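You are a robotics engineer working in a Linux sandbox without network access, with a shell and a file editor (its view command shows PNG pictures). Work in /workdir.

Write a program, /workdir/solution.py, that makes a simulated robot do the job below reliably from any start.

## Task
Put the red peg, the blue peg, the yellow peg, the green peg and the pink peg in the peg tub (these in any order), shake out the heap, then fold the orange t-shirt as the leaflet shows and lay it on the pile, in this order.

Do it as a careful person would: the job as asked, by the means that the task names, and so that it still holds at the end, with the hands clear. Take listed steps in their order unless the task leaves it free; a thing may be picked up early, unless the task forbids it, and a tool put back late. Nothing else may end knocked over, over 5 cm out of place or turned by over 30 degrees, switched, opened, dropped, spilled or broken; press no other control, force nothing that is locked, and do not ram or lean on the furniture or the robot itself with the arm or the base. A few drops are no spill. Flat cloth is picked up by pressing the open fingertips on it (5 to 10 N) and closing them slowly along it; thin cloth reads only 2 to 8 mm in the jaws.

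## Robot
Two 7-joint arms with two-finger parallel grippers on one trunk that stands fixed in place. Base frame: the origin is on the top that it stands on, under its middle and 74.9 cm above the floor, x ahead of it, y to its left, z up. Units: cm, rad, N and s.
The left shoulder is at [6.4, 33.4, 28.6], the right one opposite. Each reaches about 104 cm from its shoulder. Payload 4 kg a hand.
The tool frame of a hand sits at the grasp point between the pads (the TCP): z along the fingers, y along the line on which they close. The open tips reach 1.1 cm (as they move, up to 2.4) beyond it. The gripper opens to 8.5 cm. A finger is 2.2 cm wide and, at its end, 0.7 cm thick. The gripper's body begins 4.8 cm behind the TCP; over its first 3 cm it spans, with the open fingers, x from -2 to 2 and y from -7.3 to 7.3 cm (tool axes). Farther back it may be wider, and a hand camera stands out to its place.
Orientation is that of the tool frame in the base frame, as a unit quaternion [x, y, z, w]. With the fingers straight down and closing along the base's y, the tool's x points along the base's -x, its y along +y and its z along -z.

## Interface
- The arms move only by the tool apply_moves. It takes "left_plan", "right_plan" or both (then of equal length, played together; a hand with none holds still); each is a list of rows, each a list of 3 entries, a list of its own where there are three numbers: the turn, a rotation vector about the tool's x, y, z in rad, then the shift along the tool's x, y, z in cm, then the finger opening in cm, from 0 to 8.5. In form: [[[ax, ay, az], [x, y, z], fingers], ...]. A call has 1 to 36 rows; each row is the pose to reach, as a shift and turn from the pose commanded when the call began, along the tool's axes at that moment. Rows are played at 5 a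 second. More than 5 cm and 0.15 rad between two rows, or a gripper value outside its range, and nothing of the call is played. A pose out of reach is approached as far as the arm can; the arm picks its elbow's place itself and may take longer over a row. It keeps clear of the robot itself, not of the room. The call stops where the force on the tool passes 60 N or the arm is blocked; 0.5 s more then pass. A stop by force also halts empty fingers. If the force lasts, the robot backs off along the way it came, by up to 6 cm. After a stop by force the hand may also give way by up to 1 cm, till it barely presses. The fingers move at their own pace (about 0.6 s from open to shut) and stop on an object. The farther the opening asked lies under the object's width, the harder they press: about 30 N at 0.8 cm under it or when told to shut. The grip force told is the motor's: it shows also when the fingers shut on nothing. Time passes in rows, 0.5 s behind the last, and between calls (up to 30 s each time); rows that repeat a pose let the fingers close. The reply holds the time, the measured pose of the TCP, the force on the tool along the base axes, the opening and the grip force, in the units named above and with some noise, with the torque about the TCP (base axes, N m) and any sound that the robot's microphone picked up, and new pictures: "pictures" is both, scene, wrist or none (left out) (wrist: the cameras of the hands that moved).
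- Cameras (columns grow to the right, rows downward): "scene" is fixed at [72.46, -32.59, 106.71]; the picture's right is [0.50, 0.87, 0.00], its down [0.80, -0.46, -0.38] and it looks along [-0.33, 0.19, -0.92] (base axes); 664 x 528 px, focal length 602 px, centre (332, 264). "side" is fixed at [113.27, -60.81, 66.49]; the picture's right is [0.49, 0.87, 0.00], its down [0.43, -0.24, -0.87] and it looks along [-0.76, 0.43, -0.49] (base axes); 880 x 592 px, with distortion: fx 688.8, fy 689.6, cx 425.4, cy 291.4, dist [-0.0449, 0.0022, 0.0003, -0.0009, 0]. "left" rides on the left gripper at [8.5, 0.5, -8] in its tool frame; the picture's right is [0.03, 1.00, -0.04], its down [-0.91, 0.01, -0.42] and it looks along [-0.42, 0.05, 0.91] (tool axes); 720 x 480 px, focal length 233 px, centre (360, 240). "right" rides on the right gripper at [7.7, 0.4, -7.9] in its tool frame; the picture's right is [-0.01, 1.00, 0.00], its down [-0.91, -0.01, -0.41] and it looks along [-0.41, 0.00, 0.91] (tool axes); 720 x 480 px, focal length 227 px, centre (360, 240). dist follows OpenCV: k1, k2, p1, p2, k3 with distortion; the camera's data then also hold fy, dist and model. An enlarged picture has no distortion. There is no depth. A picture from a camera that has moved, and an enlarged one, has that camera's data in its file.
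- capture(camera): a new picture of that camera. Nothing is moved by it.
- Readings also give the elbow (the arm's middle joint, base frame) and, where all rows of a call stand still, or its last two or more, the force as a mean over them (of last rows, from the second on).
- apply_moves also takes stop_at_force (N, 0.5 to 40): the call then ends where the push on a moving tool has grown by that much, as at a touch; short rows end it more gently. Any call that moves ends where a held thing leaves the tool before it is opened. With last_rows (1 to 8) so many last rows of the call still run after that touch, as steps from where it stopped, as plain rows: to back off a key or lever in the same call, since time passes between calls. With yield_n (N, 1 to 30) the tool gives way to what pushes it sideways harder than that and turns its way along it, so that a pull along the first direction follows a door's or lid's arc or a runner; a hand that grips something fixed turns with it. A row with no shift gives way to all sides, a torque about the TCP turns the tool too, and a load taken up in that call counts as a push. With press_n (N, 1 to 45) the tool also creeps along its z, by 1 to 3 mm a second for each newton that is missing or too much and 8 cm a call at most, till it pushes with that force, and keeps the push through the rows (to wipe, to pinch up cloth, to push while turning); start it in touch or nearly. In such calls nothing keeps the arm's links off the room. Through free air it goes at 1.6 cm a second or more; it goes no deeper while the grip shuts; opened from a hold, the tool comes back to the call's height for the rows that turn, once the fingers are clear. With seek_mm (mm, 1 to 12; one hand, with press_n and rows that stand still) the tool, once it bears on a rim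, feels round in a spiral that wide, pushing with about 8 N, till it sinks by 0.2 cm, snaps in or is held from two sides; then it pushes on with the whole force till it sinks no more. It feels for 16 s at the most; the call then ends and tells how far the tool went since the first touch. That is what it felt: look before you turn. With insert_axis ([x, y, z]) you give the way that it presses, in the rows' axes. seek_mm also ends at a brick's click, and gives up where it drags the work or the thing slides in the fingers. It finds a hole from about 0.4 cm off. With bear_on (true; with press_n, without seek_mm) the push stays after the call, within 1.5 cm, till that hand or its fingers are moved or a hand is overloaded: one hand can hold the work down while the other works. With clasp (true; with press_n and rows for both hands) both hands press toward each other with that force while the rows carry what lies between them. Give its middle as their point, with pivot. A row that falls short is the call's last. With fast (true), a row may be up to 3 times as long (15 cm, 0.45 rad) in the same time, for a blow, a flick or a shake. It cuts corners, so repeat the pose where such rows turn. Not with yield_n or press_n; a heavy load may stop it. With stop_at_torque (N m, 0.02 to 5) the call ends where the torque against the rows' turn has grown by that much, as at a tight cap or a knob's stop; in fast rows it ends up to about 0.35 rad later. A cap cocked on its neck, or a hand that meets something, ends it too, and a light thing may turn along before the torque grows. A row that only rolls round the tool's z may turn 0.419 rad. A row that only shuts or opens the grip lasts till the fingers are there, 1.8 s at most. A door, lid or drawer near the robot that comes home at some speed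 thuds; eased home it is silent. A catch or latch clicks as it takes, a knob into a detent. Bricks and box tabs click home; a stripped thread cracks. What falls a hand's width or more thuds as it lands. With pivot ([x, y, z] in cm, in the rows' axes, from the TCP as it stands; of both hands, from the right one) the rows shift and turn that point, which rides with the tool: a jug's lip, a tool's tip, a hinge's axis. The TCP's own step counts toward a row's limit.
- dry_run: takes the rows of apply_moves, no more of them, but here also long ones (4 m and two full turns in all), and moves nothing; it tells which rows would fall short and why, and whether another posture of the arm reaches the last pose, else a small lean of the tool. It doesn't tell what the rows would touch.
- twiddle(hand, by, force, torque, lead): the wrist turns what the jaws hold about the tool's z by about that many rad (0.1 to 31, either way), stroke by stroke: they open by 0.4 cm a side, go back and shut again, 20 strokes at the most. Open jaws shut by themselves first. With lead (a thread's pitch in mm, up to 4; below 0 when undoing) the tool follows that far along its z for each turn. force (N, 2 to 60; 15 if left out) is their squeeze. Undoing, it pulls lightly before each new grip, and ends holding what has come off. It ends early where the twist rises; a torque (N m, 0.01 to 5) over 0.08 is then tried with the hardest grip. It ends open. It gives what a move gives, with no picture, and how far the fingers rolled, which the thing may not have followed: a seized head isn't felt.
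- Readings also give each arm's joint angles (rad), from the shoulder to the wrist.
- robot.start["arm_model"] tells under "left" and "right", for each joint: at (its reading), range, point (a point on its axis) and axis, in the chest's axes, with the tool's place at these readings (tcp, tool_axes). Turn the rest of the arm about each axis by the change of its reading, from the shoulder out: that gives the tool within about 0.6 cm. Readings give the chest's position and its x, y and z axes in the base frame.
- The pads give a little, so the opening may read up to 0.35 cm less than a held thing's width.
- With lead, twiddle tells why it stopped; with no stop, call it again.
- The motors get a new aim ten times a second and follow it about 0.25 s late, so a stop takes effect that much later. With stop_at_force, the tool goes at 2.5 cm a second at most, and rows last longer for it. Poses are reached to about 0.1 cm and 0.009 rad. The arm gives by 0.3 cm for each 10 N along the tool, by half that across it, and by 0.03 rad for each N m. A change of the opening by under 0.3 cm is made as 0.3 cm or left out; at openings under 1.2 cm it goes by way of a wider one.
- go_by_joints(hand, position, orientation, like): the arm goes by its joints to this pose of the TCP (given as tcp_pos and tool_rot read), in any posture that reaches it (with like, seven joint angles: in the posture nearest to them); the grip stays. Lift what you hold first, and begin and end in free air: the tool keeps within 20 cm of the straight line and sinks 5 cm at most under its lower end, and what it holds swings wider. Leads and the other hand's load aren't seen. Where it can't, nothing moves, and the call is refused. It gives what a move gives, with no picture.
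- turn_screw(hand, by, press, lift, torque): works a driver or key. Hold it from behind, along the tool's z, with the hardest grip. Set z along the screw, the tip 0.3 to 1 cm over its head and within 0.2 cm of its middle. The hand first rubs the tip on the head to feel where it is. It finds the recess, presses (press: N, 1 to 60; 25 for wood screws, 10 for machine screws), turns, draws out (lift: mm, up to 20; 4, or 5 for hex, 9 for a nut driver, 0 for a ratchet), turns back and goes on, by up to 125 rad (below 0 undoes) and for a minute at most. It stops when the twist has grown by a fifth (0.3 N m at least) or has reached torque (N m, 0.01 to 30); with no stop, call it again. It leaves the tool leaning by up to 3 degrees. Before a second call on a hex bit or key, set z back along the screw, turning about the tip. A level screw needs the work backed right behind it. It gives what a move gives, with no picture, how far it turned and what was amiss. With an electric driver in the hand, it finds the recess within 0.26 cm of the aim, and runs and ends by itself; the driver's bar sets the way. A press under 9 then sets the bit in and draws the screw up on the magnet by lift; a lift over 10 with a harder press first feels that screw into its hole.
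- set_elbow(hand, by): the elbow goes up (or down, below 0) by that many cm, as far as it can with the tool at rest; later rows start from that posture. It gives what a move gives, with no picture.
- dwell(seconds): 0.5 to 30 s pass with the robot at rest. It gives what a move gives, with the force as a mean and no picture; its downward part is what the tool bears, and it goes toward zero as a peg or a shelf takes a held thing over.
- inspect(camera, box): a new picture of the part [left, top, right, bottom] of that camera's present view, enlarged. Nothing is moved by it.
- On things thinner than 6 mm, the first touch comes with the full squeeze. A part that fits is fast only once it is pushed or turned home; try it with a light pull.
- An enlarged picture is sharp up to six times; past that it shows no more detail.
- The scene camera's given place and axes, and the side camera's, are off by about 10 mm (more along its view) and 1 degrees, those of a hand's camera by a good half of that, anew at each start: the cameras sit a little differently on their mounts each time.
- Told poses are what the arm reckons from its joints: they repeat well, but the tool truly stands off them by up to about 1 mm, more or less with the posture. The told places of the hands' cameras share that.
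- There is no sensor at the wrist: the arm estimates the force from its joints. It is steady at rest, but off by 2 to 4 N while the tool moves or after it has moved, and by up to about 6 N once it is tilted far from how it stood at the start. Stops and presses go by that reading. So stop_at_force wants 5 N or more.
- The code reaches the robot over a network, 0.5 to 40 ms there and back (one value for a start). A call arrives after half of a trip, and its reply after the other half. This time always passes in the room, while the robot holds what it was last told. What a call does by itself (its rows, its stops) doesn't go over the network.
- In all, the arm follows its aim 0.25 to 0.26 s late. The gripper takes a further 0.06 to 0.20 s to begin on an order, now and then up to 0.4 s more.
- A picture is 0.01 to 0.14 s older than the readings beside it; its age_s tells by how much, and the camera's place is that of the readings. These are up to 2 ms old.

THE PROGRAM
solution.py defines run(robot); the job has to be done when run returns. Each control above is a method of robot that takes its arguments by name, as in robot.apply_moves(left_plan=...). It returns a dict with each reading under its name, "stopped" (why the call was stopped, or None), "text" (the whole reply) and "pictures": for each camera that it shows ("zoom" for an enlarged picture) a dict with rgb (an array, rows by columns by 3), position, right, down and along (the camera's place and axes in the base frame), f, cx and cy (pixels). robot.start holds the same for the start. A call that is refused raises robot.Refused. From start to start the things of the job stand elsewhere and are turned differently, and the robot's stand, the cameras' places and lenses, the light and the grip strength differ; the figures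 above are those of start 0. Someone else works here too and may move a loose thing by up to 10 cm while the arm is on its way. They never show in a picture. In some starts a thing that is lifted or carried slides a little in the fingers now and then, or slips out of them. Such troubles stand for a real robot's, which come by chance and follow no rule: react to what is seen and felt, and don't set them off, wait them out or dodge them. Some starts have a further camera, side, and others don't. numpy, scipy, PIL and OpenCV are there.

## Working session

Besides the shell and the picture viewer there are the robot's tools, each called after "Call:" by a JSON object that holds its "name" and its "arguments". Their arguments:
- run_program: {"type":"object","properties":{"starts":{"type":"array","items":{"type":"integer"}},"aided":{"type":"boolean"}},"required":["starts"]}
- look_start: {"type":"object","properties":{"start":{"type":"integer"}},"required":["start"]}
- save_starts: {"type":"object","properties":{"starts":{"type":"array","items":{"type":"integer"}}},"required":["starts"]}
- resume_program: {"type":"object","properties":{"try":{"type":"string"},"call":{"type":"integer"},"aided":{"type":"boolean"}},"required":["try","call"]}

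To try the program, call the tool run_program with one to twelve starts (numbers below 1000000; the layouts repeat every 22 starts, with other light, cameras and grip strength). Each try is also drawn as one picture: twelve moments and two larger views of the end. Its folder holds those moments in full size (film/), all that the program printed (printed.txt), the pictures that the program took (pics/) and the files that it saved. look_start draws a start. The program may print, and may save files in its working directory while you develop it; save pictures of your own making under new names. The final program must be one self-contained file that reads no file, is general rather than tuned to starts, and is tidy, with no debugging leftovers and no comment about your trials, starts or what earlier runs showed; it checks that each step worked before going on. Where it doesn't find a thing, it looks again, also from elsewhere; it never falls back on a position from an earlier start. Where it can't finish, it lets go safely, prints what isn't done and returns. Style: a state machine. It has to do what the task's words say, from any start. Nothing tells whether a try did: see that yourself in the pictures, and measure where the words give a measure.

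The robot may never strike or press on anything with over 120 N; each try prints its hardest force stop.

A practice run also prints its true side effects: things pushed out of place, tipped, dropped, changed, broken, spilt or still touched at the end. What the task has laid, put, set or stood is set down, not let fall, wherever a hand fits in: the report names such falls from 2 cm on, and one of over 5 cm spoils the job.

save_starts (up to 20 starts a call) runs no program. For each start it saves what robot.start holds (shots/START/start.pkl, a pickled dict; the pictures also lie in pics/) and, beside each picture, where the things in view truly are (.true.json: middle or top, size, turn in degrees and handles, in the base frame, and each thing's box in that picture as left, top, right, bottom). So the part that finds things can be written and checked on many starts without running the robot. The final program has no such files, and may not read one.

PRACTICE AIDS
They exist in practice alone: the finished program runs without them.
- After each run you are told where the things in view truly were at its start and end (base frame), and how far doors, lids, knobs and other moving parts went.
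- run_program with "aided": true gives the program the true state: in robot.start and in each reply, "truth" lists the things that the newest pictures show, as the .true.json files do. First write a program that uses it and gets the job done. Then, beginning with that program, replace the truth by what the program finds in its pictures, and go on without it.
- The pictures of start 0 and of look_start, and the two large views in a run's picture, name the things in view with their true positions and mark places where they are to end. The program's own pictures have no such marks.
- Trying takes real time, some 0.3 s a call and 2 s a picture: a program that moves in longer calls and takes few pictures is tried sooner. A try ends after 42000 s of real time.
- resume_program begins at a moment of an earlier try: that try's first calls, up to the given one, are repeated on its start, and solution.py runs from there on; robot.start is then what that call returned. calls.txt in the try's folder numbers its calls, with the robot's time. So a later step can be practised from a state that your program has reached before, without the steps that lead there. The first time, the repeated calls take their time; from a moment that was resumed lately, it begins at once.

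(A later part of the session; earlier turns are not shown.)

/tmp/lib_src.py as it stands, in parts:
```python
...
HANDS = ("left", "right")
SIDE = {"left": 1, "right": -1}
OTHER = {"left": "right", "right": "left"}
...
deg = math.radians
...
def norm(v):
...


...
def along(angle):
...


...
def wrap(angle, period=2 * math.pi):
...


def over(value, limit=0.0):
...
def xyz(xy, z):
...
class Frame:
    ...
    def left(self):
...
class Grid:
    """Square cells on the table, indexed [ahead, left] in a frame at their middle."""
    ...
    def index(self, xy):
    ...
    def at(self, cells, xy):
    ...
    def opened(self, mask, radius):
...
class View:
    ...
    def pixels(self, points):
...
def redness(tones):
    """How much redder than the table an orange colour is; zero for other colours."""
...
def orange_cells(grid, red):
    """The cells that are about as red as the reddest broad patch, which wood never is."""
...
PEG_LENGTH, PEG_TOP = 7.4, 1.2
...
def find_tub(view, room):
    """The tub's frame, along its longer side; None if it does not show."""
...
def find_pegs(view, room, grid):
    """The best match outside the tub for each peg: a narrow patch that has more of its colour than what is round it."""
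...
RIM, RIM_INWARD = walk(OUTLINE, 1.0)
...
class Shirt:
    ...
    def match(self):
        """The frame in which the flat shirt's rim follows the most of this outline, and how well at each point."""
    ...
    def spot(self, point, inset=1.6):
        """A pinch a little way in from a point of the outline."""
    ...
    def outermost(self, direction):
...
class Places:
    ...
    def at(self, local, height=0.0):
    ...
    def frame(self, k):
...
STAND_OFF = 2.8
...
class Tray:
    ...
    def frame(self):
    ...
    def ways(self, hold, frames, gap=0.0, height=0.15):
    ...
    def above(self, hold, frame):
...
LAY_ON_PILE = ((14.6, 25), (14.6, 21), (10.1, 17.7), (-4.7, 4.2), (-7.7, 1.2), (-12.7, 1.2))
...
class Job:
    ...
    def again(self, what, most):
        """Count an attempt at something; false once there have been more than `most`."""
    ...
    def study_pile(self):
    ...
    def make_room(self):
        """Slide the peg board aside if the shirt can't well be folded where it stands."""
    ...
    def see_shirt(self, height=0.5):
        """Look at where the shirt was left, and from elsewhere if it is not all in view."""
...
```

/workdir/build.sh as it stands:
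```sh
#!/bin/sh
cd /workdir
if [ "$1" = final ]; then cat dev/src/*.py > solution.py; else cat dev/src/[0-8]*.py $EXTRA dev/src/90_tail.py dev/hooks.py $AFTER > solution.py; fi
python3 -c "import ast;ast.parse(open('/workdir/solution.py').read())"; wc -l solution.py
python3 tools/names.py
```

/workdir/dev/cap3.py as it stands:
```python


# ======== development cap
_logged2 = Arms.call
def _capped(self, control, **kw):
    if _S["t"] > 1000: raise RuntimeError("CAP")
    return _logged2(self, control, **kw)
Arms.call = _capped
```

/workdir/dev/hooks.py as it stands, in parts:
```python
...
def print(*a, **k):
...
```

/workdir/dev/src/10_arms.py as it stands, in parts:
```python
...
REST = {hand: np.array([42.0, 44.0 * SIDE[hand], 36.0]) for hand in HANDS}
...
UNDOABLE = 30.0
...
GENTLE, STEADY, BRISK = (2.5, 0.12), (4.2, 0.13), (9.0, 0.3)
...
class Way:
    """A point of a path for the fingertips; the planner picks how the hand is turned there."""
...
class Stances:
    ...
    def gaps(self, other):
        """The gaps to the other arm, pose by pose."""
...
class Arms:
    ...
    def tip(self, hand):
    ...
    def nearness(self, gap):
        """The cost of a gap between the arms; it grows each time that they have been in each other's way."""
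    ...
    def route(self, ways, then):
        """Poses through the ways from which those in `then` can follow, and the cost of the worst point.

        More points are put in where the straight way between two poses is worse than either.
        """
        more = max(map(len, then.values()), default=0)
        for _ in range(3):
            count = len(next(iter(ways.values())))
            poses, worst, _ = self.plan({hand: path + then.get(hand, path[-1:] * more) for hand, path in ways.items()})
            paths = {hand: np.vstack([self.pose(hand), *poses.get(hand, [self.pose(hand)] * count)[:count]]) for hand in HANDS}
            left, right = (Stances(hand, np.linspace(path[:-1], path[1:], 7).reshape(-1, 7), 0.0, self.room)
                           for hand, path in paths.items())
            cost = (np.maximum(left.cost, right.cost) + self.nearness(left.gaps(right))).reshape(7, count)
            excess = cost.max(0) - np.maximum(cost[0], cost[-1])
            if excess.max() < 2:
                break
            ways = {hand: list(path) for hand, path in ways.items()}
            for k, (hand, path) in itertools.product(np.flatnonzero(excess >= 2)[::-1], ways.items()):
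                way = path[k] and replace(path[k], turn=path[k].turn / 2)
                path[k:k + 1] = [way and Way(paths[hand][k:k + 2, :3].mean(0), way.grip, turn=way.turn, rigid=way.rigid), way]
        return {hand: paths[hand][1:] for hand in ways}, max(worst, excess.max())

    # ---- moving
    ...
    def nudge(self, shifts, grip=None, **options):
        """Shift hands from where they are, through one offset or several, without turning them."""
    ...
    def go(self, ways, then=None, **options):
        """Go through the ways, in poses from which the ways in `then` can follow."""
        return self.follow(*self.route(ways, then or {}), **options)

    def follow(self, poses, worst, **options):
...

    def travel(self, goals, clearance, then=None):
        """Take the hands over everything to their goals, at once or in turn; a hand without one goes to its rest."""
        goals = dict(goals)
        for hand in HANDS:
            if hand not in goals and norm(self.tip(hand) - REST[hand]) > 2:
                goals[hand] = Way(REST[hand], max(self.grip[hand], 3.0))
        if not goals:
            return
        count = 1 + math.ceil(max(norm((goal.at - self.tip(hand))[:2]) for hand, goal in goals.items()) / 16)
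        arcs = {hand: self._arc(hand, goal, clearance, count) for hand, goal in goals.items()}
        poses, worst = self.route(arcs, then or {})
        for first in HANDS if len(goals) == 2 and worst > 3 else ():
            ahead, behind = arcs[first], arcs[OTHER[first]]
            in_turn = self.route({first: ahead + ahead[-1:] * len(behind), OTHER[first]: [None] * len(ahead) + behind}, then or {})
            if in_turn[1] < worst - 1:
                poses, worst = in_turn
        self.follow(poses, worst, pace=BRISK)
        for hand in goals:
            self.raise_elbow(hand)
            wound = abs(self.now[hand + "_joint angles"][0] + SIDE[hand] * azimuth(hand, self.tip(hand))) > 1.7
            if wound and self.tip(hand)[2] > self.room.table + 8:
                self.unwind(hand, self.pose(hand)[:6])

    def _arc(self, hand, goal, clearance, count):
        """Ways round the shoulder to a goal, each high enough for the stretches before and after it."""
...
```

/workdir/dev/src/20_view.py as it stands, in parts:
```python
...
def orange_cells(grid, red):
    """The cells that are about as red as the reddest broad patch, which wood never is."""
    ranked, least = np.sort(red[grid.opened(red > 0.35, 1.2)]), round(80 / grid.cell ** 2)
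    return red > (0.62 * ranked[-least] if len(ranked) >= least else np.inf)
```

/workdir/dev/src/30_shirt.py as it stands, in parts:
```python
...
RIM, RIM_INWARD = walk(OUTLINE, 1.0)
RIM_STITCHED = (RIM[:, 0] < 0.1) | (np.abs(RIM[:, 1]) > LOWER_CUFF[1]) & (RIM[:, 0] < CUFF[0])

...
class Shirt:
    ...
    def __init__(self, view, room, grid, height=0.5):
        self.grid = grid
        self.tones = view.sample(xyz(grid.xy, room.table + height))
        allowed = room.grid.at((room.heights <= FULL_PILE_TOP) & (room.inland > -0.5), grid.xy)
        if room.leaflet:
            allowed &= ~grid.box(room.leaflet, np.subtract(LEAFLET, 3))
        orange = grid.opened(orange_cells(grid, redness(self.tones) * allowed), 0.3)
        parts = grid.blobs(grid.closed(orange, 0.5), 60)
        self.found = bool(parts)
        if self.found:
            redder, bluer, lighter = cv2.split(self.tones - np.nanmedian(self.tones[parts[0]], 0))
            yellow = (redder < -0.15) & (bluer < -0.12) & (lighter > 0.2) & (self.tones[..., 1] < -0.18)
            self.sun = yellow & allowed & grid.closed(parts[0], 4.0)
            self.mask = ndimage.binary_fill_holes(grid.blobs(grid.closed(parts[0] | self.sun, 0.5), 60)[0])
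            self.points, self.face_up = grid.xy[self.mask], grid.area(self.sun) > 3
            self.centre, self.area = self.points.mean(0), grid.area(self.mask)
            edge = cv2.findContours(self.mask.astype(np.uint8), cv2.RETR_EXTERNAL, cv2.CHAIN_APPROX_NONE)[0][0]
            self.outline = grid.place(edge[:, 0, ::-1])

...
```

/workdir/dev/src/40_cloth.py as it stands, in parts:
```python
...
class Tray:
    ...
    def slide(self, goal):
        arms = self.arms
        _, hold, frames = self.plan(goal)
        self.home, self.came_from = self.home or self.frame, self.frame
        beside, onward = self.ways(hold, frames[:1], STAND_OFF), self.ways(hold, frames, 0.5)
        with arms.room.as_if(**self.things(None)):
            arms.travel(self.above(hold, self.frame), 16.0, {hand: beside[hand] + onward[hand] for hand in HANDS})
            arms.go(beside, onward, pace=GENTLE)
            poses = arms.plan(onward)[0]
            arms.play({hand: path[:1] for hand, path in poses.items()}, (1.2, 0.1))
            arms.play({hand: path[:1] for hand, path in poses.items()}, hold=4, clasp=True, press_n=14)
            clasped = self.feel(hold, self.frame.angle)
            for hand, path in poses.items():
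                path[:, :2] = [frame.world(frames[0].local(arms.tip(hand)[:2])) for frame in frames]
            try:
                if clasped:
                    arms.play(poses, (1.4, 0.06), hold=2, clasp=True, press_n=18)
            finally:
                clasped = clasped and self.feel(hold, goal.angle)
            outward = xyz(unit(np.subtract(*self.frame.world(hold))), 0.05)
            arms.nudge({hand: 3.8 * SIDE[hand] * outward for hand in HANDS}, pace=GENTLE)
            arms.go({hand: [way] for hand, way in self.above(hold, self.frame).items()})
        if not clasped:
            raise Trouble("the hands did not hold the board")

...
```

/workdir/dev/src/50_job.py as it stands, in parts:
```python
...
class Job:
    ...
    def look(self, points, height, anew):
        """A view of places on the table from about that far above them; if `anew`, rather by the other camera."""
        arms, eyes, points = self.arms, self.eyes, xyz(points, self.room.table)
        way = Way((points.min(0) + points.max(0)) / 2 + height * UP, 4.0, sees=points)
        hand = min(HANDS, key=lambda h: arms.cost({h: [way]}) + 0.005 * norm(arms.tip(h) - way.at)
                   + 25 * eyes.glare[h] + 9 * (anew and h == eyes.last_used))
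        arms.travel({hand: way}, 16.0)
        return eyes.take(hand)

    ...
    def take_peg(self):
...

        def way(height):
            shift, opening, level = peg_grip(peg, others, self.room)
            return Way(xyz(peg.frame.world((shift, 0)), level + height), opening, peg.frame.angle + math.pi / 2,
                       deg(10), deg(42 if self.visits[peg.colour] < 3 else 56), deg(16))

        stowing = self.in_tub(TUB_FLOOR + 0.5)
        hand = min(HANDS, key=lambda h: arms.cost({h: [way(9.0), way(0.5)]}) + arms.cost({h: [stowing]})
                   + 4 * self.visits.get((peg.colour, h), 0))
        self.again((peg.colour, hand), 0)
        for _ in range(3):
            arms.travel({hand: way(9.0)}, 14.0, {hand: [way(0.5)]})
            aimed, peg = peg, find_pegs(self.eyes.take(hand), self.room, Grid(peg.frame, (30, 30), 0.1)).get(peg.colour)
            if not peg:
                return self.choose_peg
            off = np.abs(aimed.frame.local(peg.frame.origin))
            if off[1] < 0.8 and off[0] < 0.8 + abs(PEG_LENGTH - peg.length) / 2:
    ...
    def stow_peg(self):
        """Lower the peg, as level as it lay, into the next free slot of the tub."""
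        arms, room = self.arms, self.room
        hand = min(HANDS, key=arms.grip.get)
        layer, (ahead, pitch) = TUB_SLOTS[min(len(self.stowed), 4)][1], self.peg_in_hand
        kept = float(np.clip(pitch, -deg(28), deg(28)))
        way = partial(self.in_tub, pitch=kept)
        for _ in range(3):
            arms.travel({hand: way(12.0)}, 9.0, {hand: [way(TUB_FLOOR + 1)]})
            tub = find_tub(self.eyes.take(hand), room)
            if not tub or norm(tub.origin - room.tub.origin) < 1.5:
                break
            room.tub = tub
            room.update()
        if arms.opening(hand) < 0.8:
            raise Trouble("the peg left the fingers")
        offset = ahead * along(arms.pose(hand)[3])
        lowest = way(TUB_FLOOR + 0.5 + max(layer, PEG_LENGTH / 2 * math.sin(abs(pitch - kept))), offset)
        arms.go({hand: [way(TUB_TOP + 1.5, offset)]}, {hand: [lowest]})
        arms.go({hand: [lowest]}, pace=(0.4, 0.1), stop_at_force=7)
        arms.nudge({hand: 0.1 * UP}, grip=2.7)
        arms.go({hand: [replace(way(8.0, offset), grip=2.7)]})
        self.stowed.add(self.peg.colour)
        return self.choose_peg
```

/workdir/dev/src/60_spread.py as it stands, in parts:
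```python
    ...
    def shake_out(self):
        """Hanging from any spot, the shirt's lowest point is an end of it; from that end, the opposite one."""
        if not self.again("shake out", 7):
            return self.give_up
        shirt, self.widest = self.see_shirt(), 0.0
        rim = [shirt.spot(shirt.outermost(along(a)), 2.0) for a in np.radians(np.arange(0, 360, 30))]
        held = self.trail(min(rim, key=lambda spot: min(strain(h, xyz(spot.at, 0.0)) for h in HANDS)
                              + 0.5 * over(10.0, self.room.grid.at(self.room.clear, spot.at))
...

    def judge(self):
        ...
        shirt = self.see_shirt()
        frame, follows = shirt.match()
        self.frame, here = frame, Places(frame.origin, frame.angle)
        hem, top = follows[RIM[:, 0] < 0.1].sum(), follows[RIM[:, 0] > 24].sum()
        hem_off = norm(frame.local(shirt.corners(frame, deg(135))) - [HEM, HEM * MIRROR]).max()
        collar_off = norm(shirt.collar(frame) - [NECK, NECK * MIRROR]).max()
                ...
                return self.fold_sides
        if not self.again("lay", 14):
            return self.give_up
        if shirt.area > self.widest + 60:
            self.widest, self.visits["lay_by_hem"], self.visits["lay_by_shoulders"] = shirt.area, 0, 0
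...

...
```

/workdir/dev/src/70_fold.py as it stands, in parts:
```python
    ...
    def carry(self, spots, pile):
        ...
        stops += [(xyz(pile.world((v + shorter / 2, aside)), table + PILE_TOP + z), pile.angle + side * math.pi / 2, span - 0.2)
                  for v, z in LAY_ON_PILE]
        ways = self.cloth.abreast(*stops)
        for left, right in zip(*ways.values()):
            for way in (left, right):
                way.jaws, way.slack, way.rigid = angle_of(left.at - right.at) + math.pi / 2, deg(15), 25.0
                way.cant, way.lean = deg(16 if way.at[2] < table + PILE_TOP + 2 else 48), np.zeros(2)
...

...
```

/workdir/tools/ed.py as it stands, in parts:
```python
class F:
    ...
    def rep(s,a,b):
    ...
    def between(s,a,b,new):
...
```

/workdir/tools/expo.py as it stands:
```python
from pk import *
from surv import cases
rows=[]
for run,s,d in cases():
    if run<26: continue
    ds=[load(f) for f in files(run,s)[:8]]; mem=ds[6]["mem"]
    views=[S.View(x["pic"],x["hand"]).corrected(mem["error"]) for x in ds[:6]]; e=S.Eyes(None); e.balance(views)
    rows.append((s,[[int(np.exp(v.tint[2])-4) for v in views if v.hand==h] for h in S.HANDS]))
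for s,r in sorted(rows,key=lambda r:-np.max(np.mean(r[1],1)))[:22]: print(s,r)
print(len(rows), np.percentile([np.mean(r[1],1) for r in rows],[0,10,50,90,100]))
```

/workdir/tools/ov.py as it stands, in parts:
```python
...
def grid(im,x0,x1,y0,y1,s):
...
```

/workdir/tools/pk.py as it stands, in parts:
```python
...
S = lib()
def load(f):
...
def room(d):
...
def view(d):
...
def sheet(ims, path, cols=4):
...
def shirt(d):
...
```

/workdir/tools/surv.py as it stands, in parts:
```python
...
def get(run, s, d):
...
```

```bash
cd /workdir && python3 - <<'E'
import sys; sys.path.insert(0,'tools'); from ed import F
with F('30') as f:
    f.rep('''        orange = grid.opened(orange_cells(grid, redness(self.tones) * allowed), 0.3)
''','''        eye, above = view.position[:2], view.position[2] - room.table
        maybe_floor = room.grid.at(room.inland < 0.5, eye + (grid.xy - eye) * above / (above - height))
        orange = grid.opened(orange_cells(grid, redness(self.tones) * allowed * (1 - 0.21 * maybe_floor)), 0.3)
''')
with F('20') as f:
    f.rep('about as red as the reddest broad patch, which wood never is.','about as red as the reddest broad patch.')
with F('10') as f:
    f.rep('''        """Poses through the ways from which those in `then` can follow, and the cost of the worst point.

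''','''        """Poses through the ways from which those in `then` can follow, the cost of the worst point, and the arms' least gap.

''')
    f.rep('''            cost = (np.maximum(left.cost, right.cost) + self.nearness(left.gaps(right))).reshape(7, count)
''','''            gaps = left.gaps(right)
            cost = (np.maximum(left.cost, right.cost) + self.nearness(gaps)).reshape(7, count)
''')
    f.rep("for hand in ways}, max(worst, excess.max())\n","for hand in ways}, max(worst, excess.max()), gaps.min()\n")
    f.rep("self.follow(*self.route(ways, then or {}), **options)","self.follow(*self.route(ways, then or {})[:2], **options)")
    f.between('''        goals = dict(goals)
''','''        self.follow(poses, worst, pace=BRISK)''','''        rests = {hand: Way(REST[hand], max(self.grip[hand], 3.0)) for hand in HANDS if norm(self.tip(hand) - REST[hand]) > 2}
        detour, goals = detour and len(goals) == 2 and rests, {**rests, **goals}
        if not goals:
            return
        count = 1 + math.ceil(max(norm((goal.at - self.tip(hand))[:2]) for hand, goal in goals.items()) / 16)
        arcs = {hand: self._arc(hand, goal, clearance, count) for hand, goal in goals.items()}
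        poses, worst, gap = self.route(arcs, then or {})
        for first in HANDS if len(goals) == 2 and worst > 3 else ():
            ahead, behind = arcs[first], arcs[OTHER[first]]
            in_turn = self.route({first: ahead + ahead[-1:] * len(behind), OTHER[first]: [None] * len(ahead) + behind}, then or {})
            if in_turn[1] + self.nearness(in_turn[2]) < worst + self.nearness(gap) - 1.5:
                poses, worst, gap = in_turn
        if detour and (gap < 0.5 or worst > UNDOABLE):
            self.travel({}, 16.0)
            return self.travel(goals, clearance, then, False)
''')
    f.rep('''    def travel(self, goals, clearance, then=None):
        """Take the hands over everything to their goals, at once or in turn; a hand without one goes to its rest."""
''','''    def travel(self, goals, clearance, then=None, detour=True):
        """Take the hands over everything to their goals: at once, in turn, or by way of their rests if they would meet.

        A hand without a goal goes to its rest.
        """
''')
with F('40') as f:
    f.rep('''            arms.nudge({hand: 3.8 * SIDE[hand] * outward for hand in HANDS}, pace=GENTLE)
            arms.go({hand: [way] for hand, way in self.above(hold, self.frame).items()})
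''','''            arms.nudge({hand: 2.0 * SIDE[hand] * outward for hand in HANDS}, pace=GENTLE)
            beside = self.ways(hold, [self.frame], STAND_OFF, 0.6)
            arms.go({hand: [*beside[hand], way] for hand, way in self.above(hold, self.frame).items()})
''')
with F('50') as f:
    f.rep("+ 25 * eyes.glare[h] +","+ 100 * eyes.glare[h] +")
    f.rep("                   + 4 * self.visits.get((peg.colour, h), 0))","                   + 4 * self.visits.get((peg.colour, h), 0) + 40 * self.eyes.glare[h])")
    f.rep("            if not tub or norm(tub.origin - room.tub.origin) < 1.5:","            if not (tub and 1.5 < norm(tub.origin - room.tub.origin) < 12):")
with F('60') as f:
    f.rep('''        rim = [shirt.spot(shirt.outermost(along(a)), 2.0) for a in np.radians(np.arange(0, 360, 30))]
''','''        frame, follows = shirt.match()
        angles = frame.angle + np.radians((-135, 135) if follows[RIM_HEM].sum() > 15 else range(0, 360, 30))
        rim = [shirt.spot(shirt.outermost(along(a)), 2.0) for a in angles]
''')
    f.rep("follows[RIM[:, 0] < 0.1].sum()","follows[RIM_HEM].sum()")
    f.rep('''        if not self.again("lay", 14):
            return self.give_up
''','''        if not self.again("lay", 20):
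            return self.give_up
        if hem_lies and top < 10 and self.visits["lay_by_hem"]:
            return self.shake_out
''')
    f.rep('''        shirt, self.widest = self.see_shirt(), 0.0
''','''        shirt, self.widest, self.visits["lay_by_hem"] = self.see_shirt(), 0.0, 0
''')
    f.rep('self.again("shake out", 7)','self.again("shake out", 9)')
with F('30') as f:
    f.rep("RIM_STITCHED = (RIM[:, 0] < 0.1) | (","RIM_HEM = RIM[:, 0] < 0.1\nRIM_STITCHED = RIM_HEM | (")
with F('70') as f:
    f.rep('''                  for v, z in LAY_ON_PILE]
''','''                  for v, z in LAY_ON_PILE]
        (lifted, *_), (arrived, final, _) = stops[3:5]
        if lifted[0] + arrived[0] < 50:
            stops.insert(4, (np.r_[27.0, (lifted + arrived)[1:] / 2], angle + wrap(final - angle) / 2, span))
''')
E
cat tools/ed.py; sed -n '/def travel/,/def _arc/p' dev/src/10_arms.py; grep -h 'glare' tools/expo.py | head -3
```

```text
class F:
    def __init__(s,n): import glob; s.p=glob.glob(f'/workdir/dev/src/{n}_*.py')[0] if n[0].isdigit() else '/workdir/'+n; s.t=open(s.p).read()
    def rep(s,a,b):
        assert s.t.count(a)==1,(s.t.count(a),a); s.t=s.t.replace(a,b); return s
    def between(s,a,b,new):
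        i=s.t.index(a); j=s.t.index(b,i) if b else len(s.t); s.t=s.t[:i]+new+s.t[j:]; return s
    def __enter__(s): return s
    def __exit__(s,e,*a):
        if e is None: open(s.p,'w').write(s.t)
    def travel(self, goals, clearance, then=None, detour=True):
        """Take the hands over everything to their goals: at once, in turn, or by way of their rests if they would meet.

        A hand without a goal goes to its rest.
        """
        rests = {hand: Way(REST[hand], max(self.grip[hand], 3.0)) for hand in HANDS if norm(self.tip(hand) - REST[hand]) > 2}
        detour, goals = detour and len(goals) == 2 and rests, {**rests, **goals}
        if not goals:
            return
        count = 1 + math.ceil(max(norm((goal.at - self.tip(hand))[:2]) for hand, goal in goals.items()) / 16)
        arcs = {hand: self._arc(hand, goal, clearance, count) for hand, goal in goals.items()}
        poses, worst, gap = self.route(arcs, then or {})
        for first in HANDS if len(goals) == 2 and worst > 3 else ():
            ahead, behind = arcs[first], arcs[OTHER[first]]
            in_turn = self.route({first: ahead + ahead[-1:] * len(behind), OTHER[first]: [None] * len(ahead) + behind}, then or {})
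            if in_turn[1] + self.nearness(in_turn[2]) < worst + self.nearness(gap) - 1.5:
                poses, worst, gap = in_turn
        if detour and (gap < 0.5 or worst > UNDOABLE):
            self.travel({}, 16.0)
            return self.travel(goals, clearance, then, False)
        self.follow(poses, worst, pace=BRISK)
        for hand in goals:
            self.raise_elbow(hand)
            wound = abs(self.now[hand + "_joint angles"][0] + SIDE[hand] * azimuth(hand, self.tip(hand))) > 1.7
            if wound and self.tip(hand)[2] > self.room.table + 8:
                self.unwind(hand, self.pose(hand)[:6])

    def _arc(self, hand, goal, clearance, count):
```

```bash
cd /workdir && python3 - <<'E'
import sys; sys.path.insert(0,'tools'); from ed import F
with F('70') as f:
    f.rep("angle + wrap(final - angle) / 2, span))","np.mean(uncrossed(np.r_[angle, final])), span))")
with F('40') as f:
    f.rep("np.r_[middle, math.pi / 2 + wrap(angle - math.pi / 2), span]","np.r_[middle, uncrossed(angle), span]")
    f.rep('''@dataclass
class Fold:''','''def uncrossed(angle):
    """The direction from the right hand to the left one, counted so that the arms don't cross on the way to another."""
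    return math.pi / 2 + wrap(angle - math.pi / 2)


@dataclass
class Fold:''')
E
./build.sh; ls shots/16/pics shots/38/pics; cat tools/dry.py; grep -n 'room\|plan worst' runs/036_start82/log.txt | cut -c1-250 | head -5
```

```text
2316 solution.py
undefined spot pt 657
shots/16/pics:
000_left.json
000_left.png
000_left.true.json
000_right.json
000_right.png
000_right.true.json
000_scene.json
000_scene.png
000_scene.true.json
000_side.json
000_side.png
000_side.true.json

shots/38/pics:
000_left.json
000_left.png
000_left.true.json
000_right.json
000_right.png
000_right.true.json
000_scene.json
000_scene.png
000_scene.true.json
000_side.json
000_side.png
000_side.true.json
"""plan the cloth work on all known layouts with the fake robot"""
from fake import *
import traceback
PIT=[]
def _w(n):
    f=getattr(S.Cloth,n)
    def g(self,*a,**k):
        o=f(self,*a,**k); PIT.append([round(math.degrees(p[4:6]@S.along(p[3]))) for p in map(self.arms.pose,S.HANDS)]); return o
    setattr(S.Cloth,n,g)
_w('pinch'); _w('check_held')
ims=[]; want=list(map(int,sys.argv[1:]))
for s,f in rooms().items():
  if want and s not in want: continue
  im=None
  for side,col in ((1,(255,140,0)),(-1,(0,200,255))):
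    j,rb=job(f); t=time.time(); j.worst=[0]
    while j.make_room()==j.make_room: pass
    cost,fr=j.layout.benches[side]
    if im is None: im,px=plot(j.room)
    out=f"{s} board {(j.room.board.origin-(j.board.home or j.room.board).origin).round()} {max(j.worst):.0f} side {side:2d} bench {cost:.1f} {fr.origin.round()} {math.degrees(fr.angle):.0f}"
    cv2.polylines(im,[px(fr.world(S.OUTLINE))],True,col,1)
    def see(h=0): return j.shirt
    j.see_shirt=see; j.see_pile=lambda: (j.arms.travel({},16),j.room.pile)[1]
    R_=lambda a,b,w: fr.world([(a,w),(b,w),(b,-w),(a,-w)])
    j.frame=fr; j.visits["fold"]=0
    for st,P in (('lay_by_hem',fr.world(S.OUTLINE)),('lay_by_shoulders',fr.world(S.OUTLINE)),('fold_sides',fr.world(S.OUTLINE)),('fold_hem',R_(0,42,9)),('check_packet',R_(20,42,9)),('fetch_pile',None),('lay_on_pile',None),('return_pile',None)):
        if P is not None: j.shirt=poly_shirt(P)
        j.worst=[0]; PIT.clear()
        try: getattr(j,st)(); j.arms.travel({},14)
        except S.Trouble as e: out+=' !'+str(e)[:12]
        if st!='check_packet': out+=f" {st.split('_')[-1][:4]} {max(j.worst):.0f}"
        if st=='lay_on_pile': out+=str(PIT).replace(' ','')
        if st=='fetch_pile':
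            p=j.room.pile; out+=f" {p.origin.round()} {math.degrees(p.angle):.0f}"
            cv2.polylines(im,[px(p.corners(S.PILE_BOARD)),px(p.world([(0,0),(13,0)]))],True,col,1)
    print(out,f"sim {rb.t:.0f} cpu {time.time()-t:.0f}",flush=True)
  im=im[60:380,80:390].copy(); label(im,str(s)); ims.append(im)
sheet(ims,'/workdir/view/a.png',5)
13:   room {'table': -0.4, 'leaflet': ([35.2, -3.6], 229), 'pile': ([-22.7, -0.2], 128), 'board': ([34.9, 51.7], 124), 'tub': ([34.9, 51.7], 124), 'heap': array([14.42920354, 14.37610619])}
20:   room {'table': np.float64(-0.8918031852696936), 'leaflet': ([35.2, -3.6], 229), 'pile': ([-22.7, -0.2], 128), 'board': ([34.9, 51.7], 124), 'tub': ([34.9, 51.7], 124), 'heap': array([14.42920354, 14.37610619])}
39:   room {'table': np.float64(-0.8918031852696936), 'leaflet': ([35.2, -3.6], 229), 'pile': ([-22.7, -0.2], 128), 'board': ([34.9, 51.7], 124), 'tub': ([34.9, 51.7], 124), 'heap': array([14.42920354, 14.37610619])}
52:   room {'table': np.float64(-0.8918031852696936), 'leaflet': ([34.0, -5.0], 231), 'pile': ([-23.5, -0.9], 128), 'board': ([34.9, 51.7], 124), 'tub': ([34.9, 51.7], 124), 'heap': array([13.02232143, 14.73214286])}
59:   room {'table': np.float64(-0.8901468456971114), 'leaflet': ([34.0, -5.0], 231), 'pile': ([-23.5, -0.9], 128), 'board': ([34.9, 51.7], 124), 'tub': ([34.9, 51.7], 124), 'heap': array([13.02232143, 14.73214286])}
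```

View /workdir/shots/16/pics/000_scene.png

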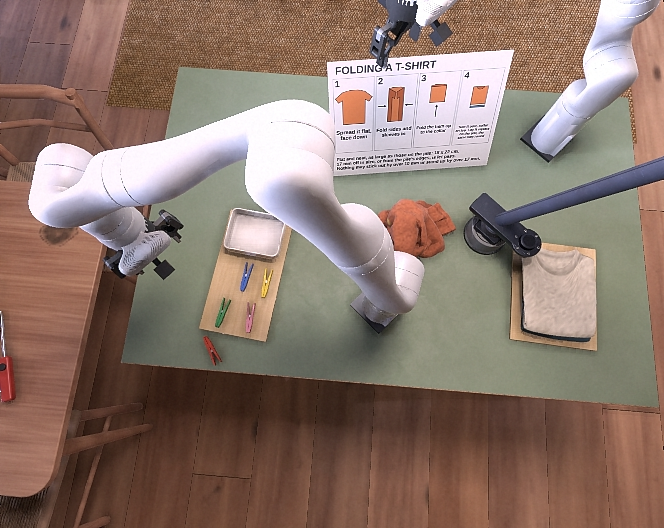

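```bash
cd /workdir && python3 - <<'E'
import sys; sys.path.insert(0,'tools'); from ed import F
with F('50') as f:
    i=f.t.index("    def study_pile(self):"); j=f.t.index("    # ---- pegs")
    body=f.t[i:j]; f.t=f.t[:i]+f.t[j:]
    f.rep("        return self.study_pile\n","        return self.choose_peg\n")
    f.rep("            return self.make_room\n","            return self.study_pile\n")
body=body.replace("return self.choose_peg if","return self.make_room if").replace("    def study_pile(self):\n",'    def study_pile(self):\n        """See just where the pile stands and which way its collars point."""\n')
with F('60') as f:
    f.rep("    def make_room(self):",body+"    def make_room(self):")
E
./build.sh; cd tools; (python3 dry.py 1 0 11 > /tmp/dry1.txt 2>&1 &); python3 surv.py 2>&1 | tail -32 | cut -c1-150; cat /tmp/dry1.txt
```

```text
2317 solution.py
undefined spot pt 657
[[0.0, 0.0], [0.0, 0.0]] 78 36 True leaflet  0.5   1 pile  0.9  -1 board  0.5   1 tub 10.3   1
[[-0.01, 0.0], [0.0, 0.0]] 13 29 True leaflet  0.5  -1 pile  3.2  -3 board  0.8  -1 tub  9.7  -1
[[0.0, 0.0], [-0.0, 0.01]] 35 32 True leaflet  0.9   0 pile  1.5  -5 board  0.8  -1 tub  9.7  -1
[[-0.0, 0.0], [0.0, 0.01]] 57 34 True leaflet  0.5   0 pile  1.0  -1 board  1.0  -1 tub 10.7  -1
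[[0.0, 0.0], [0.0, 0.0]] 79 36 True leaflet  0.5   1 pile  1.0  -1 board  0.8  -1 tub  9.7  -1
14 23 True leaflet None pile  1.3  -3 board None tub None
[[-0.01, -0.01], [-0.01, -0.0]] 36 32 True leaflet None pile  1.1  -3 board  0.4   1 tub  9.6   1
[[-0.01, 0.0], [-0.0, 0.01]] 58 34 True leaflet None pile  1.2  -3 board  0.4   1 tub  9.6   1
[[0.0, 0.0], [0.0, 0.0]] 80 35 True leaflet None pile  1.2  -3 board  0.4   1 tub  9.6   1
[[-0.0, 0.01], [-0.01, 0.0]] 15 28 True leaflet  0.7   0 pile  3.6  -3 board  0.8   1 tub 10.7   1
[[-0.0, 0.0], [-0.0, -0.0]] 37 32 True leaflet  0.2   0 pile  1.0  -5 board  0.9   1 tub 10.7   1
[[0.0, 0.01], [0.0, 0.0]] 59 34 True leaflet  0.6   0 pile  0.7  -1 board  0.7   1 tub  9.7   1
[[0.01, 0.01], [0.0, 0.0]] 81 36 True leaflet  0.6   1 pile  0.7  -1 board  0.9   1 tub 10.7   1
16 23 True leaflet  0.4   1 pile None board None tub None
[[0.0, 0.0], [0.0, 0.0]] 82 36 True leaflet  2.3  -1 pile None board  0.6  -1 tub 10.6  -1
[[-0.0, -0.0], [0.0, 0.0]] 17 27 True leaflet None pile  1.5  -3 board  1.2   0 tub  8.9   0
[[-0.0, 0.0], [-0.01, 0.0]] 39 32 True leaflet None pile  1.5  -3 board  0.1   0 tub  9.9   0
[[0.0, 0.0], [0.0, 0.0]] 61 36 True leaflet None pile  1.5   1 board  1.1   0 tub  8.9   0
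[[-0.01, 0.01], [-0.0, 0.0]] 18 28 True leaflet  0.7   1 pile  1.4   1 board  0.4   1 tub  9.7   1
[[-0.0, 0.01], [0.0, 0.01]] 40 32 True leaflet  0.9   1 pile  0.7  -3 board  0.4   1 tub  9.7   1
[[0.0, 0.01], [0.01, 0.0]] 84 36 True leaflet  0.6   1 pile  0.7  -3 board  0.4   1 tub  9.7   1
19 23 True leaflet None pile  0.7   1 board None tub None
[[-0.0, 0.0], [-0.0, -0.0]] 41 32 True leaflet  0.8  -0 pile  1.3  -3 board  0.8   1 tub  9.3   1
[[-0.01, 0.0], [0.0, -0.0]] 63 34 True leaflet  0.6   1 pile  0.7   1 board  0.8   1 tub  9.3   1
[[0.0, 0.0], [0.0, 0.0]] 85 35 True leaflet  0.8   0 pile  0.7   1 board  0.8   1 tub  9.3   1
20 23 True leaflet None pile  0.2  -2 board None tub None
[[0.0, 0.01], [-0.0, 0.0]] 42 32 True leaflet  1.0   3 pile  1.0  -2 board  0.5  -1 tub  9.6  -1
[[0.0, 0.01], [0.0, 0.01]] 64 34 True leaflet  1.2   2 pile  1.0  -2 board  1.0  -1 tub  9.1  -1
[[0.0, 0.0], [0.0, 0.0]] 86 35 True leaflet  0.4  -4 pile  1.0  -2 board  1.0  -1 tub  9.1  -1
[[-0.01, 0.0], [-0.01, -0.01]] 21 30 True leaflet  0.3   0 pile  0.9  -3 board  0.4  -2 tub 10.3  -2
[[-0.0, -0.0], [-0.0, -0.0]] 65 34 True leaflet  0.3   0 pile  1.1  -3 board  0.4  -2 tub 10.3  -2
[[0.0, 0.0], [0.0, 0.01]] 87 35 True leaflet  0.2  -0 pile  0.9  -3 board  0.4  -2 tub 10.3  -2
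0 board [0. 0.] 0 side  1 bench 8.6 [48.  8.] 290 hem 1 shou 3 side 1 hem 6 pile 3 [77.  1.] 37 pile 8[[37,19],[37,19],[31,19]] pile 3 sim 146 cpu 27
0 board [0. 0.] 0 side -1 bench 11.2 [76. -4.] 210 hem 3 shou 1 side 4 hem 3 pile 2 [80. -8.] 52 pile 3[[-28,19],[-31,25],[-31,25]] pile 2 sim 139 cpu 30
```

```bash
cd /workdir/tools; head -12 boardcheck.py | cut -c1-200; head -8 pegcheck.py | cut -c1-200; head -6 pilecheck.py | cut -c1-200; sleep 100; tail -4 /tmp/dry1.txt
```

```text
"""find_board against the truth: boardcheck.py RUN"""
from pk import *
import math
for d0 in sorted(glob.glob(f"/workdir/runs/{int(sys.argv[1]):03d}_start*")):
    s=int(d0.split('start')[1]); out=[]; n=0
    for f in files(int(sys.argv[1]),s):
        d=pickle.load(open(f,'rb'))
        if d['state'] not in ('choose_peg','see_board'): continue
        n+=d['state']=='choose_peg'
        if d['state']=='choose_peg' and n not in (1,6): continue
        d=load(f); r=room(d); t=d['truth']['peg board']; b=S.find_board(view(d),r,r.board)
        out.append(d['state'][0]+(f"{(b.origin-t['centre'][:2]).round(1)} {math.degrees(S.wrap(b.angle-math.radians(t['yaw']+90),math.pi)):.0f}" if b else 'None'))
import sys,time; sys.path.insert(0,'/workdir/tools')
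from pk import *
run=int(sys.argv[1]); show=[]
for s in map(int,sys.argv[2:]):
    out=[]
    for f in files(run,s):
        d=load(f)
        if d['state'] not in('choose_peg','take_peg','stow_peg'): continue
import sys,math; sys.path.insert(0,'/workdir/tools')
from pk import *
E=[]
for f in sorted(sum((glob.glob(f'/workdir/runs/{int(r):03d}_start*/p[0-9]*.pkl') for r in sys.argv[1:]),[])):
    d=pickle.load(open(f,'rb'))
    if d['state'] not in('study_pile','see_pile') or 'folded cream t-shirt' not in d['truth'] or d['zoom']: continue
0 board [0. 0.] 0 side -1 bench 11.2 [76. -4.] 210 hem 3 shou 1 side 4 hem 3 pile 2 [80. -8.] 52 pile 3[[-28,19],[-31,25],[-31,25]] pile 2 sim 139 cpu 30
1 board [  9. -21.] 0 side  1 bench 16.2 [22. 22.] 280 hem 1 shou 1 side 2 hem 1 pile 1 [32. 48.] 177 pile 2[[-19,6],[-19,25],[-19,25]] pile 1 sim 165 cpu 37
1 board [  9. -21.] 0 side -1 bench 17.1 [ 30. -16.] 100 hem 1 shou 1 side 1 hem 2 pile 7 [29. 54.] 192 pile 5[[0,-31],[0,-37],[0,-37]] pile 7 sim 164 cpu 38
11 board [0. 0.] 0 side  1 bench 11.9 [48.  6.] 280 hem 1 shou 3 side 1 hem 2 pile 2 [76. -6.] 86 pile 3[[-25,19],[-25,25],[-25,25]] pile 2 sim 141 cpu 20
```

```bash
cd /workdir/tools; python3 boardcheck.py 36 2>&1 | cut -c1-200; python3 pilecheck.py 36 2>&1 | tail -6 | cut -c1-200; python3 pegcheck.py 36 73 79 61 2>&1 | cut -c1-260 | tail -12
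```

```text
61 c[0.1 0.1] 0 | c[0.2 0. ] 0 | s[-0.1  0.3] -1
73 c[-0. -0.] 0 | c[-0.1  0.2] 0
74 c[0.1 0.1] 0 | c[0.  0.1] 0
75 c[-0.   0.1] 0 | c[-0.1  0. ] 0
76 c[0.2 0.2] 0 | c[0.2 0.2] 0
77 c[0.1 0.3] -1 | c[-0.1  0.2] -0
78 c[-0.1  0.2] -0 | c[-0.1  0.4] -0
79 c[0.1 0.1] 0 | c[-51.3 -11. ] 2
81 c[-0.1 -0.2] -0 | c[-0.1  0. ] -0
82 
84 c[0.1 0.3] 1 | c[0.1 0.2] 0
89 c[-0.3 -0.1] -0 | c[-0.1  0.1] -0 | s[-0.  -0.1] 1
Traceback (most recent call last):
  File "/workdir/tools/pilecheck.py", line 9, in <module>
    T=S.Frame(np.array(c['centre'][:2]),math.radians(c['yaw']+90)); p=S.find_pile(view(d),room(d))
                                                                      ~~~~~~~~~~~^^^^^^^^^^^^^^^^^
TypeError: find_pile() missing 1 required positional argument: 'near'
Traceback (most recent call last):
  File "/workdir/tools/pegcheck.py", line 17, in <module>
    r.tub=tb or r.tub; r.board=S.find_board(v,r); pegs=S.find_pegs(v,r,S.Grid(r.board,(76,66),0.2)); e=r.board.origin-T["peg board"]["centre"][:2] if "peg board" in T else np.zeros(2); o+=f" board{np.round(e,1)}"*int(S.norm(e)>0.85)
                               ~~~~~~~~~~~~^^^^^
TypeError: find_board() missing 1 required positional argument: 'frame'
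```

```bash
cd /workdir/tools; sed -i 's/p=S.find_pile(view(d),room(d))/r_=room(d); p=S.find_pile(view(d),r_,r_.pile)/' pilecheck.py; sed -i 's/r.board=S.find_board(v,r);/r.board=S.find_board(v,r,r.board) or r.board;/' pegcheck.py; python3 pilecheck.py 36 2>&1 | tail -6 | cut -c1-200; python3 pegcheck.py 36 73 79 61 84 2>&1 | cut -c1-300 | tail -12
```

```text
46 [-0.14 -0.04  2.  ] [0.17 0.15 0.77]
73 
79 051t yellow[0.6 0. ]L7.8; 057s notub; 063c notub board[-21.3 -32.5] miss:pink; 066c notub board[-18.6 -32.6] miss:pink; 068c notub board[-51.3 -11. ] miss:green miss:pink
61 029c false:yellow[  4. -48.]; 038s tub[-1.1 -1.5]; 057s tub[11.8 10.9]; 060s notub; 066c false:yellow[  4. -48.]; 081c false:yellow[  4. -48.]; 089s tub[-9.7  3.6]; 095c false:yellow[  4. -48.]; 110c miss:yellow
84 
```

```bash
cd /workdir && cat > /tmp/t.py <<'E'
import sys; sys.path.insert(0,'/workdir/tools')
from pk import *
ims=[]
for c in (29,66):
    d=load(f"/workdir/runs/036_start61/p{c:03d}.pkl"); v=view(d); r=room(d)
    r.tub=S.find_tub(v,r) or r.tub
    P=S.find_pegs(v,r,S.Grid(r.board,(76,66),0.2)); print(d['hand'],{k:(p.frame.origin.round(),round(p.length,1)) for k,p in P.items()})
    im=v.rgb.copy()
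    for p in P.values(): cv2.circle(im,tuple(map(int,v.pixels(S.xyz(p.frame.origin,1.0)))),16,(255,0,0),1)
    ims.append(im[:360,100:640])
sheet(ims,'/workdir/view/a.png',4)
E
python3 /tmp/t.py
```

```text
right {'blue': (array([ 36., -15.]), np.float64(7.0)), 'red': (array([ 17., -30.]), np.float64(7.5)), 'green': (array([ 47., -25.]), np.float64(7.7)), 'pink': (array([ 43., -14.]), np.float64(7.5)), 'yellow': (array([  4., -48.]), np.float64(3.9))}
right {'blue': (array([ 36., -15.]), np.float64(7.0)), 'green': (array([ 47., -25.]), np.float64(7.7)), 'pink': (array([ 43., -14.]), np.float64(7.6)), 'yellow': (array([  4., -48.]), np.float64(3.9))}
/workdir/view/a.png (360, 1080, 3)
```

View /workdir/view/a.png

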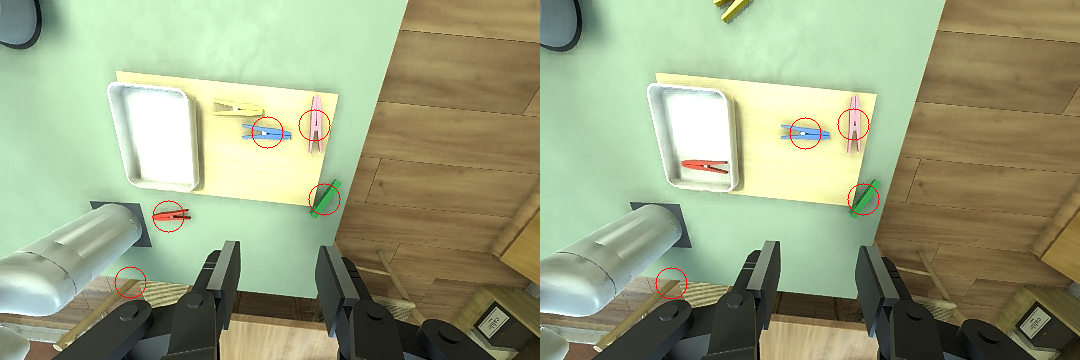

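```bash
cd /workdir && python3 - <<'E'
import sys; sys.path.insert(0,'tools'); from ed import F
with F('25') as f:
    f.rep('''            fits = 3.5 < size[0] < 9.8 and 0.8 < size[1] < 3.6 and room.grid.at(room.top, frame.origin)
            if fits and peak > least and off < deg(30):''','''            on_table = room.grid.at(room.inland, frame.origin) > over(PEG_LENGTH - 1, size[0])
            if on_table and 3.5 < size[0] < 9.8 and 0.8 < size[1] < 3.6 and peak > least and off < deg(30):''')
E
cd tools; python3 pegcheck.py 36 61 2>&1 | cut -c1-300; cd ..; cp -r dev/src bak/src35; AFTER="dev/cap3.py" ./build.sh
```

```text
61 029c miss:yellow; 038s tub[-1.1 -1.5]; 057s tub[11.8 10.9]; 060s notub; 066c miss:yellow; 081c miss:yellow; 089s tub[-9.7  3.6]; 095c miss:yellow; 110c miss:yellow
2325 solution.py
undefined spot pt 657
```

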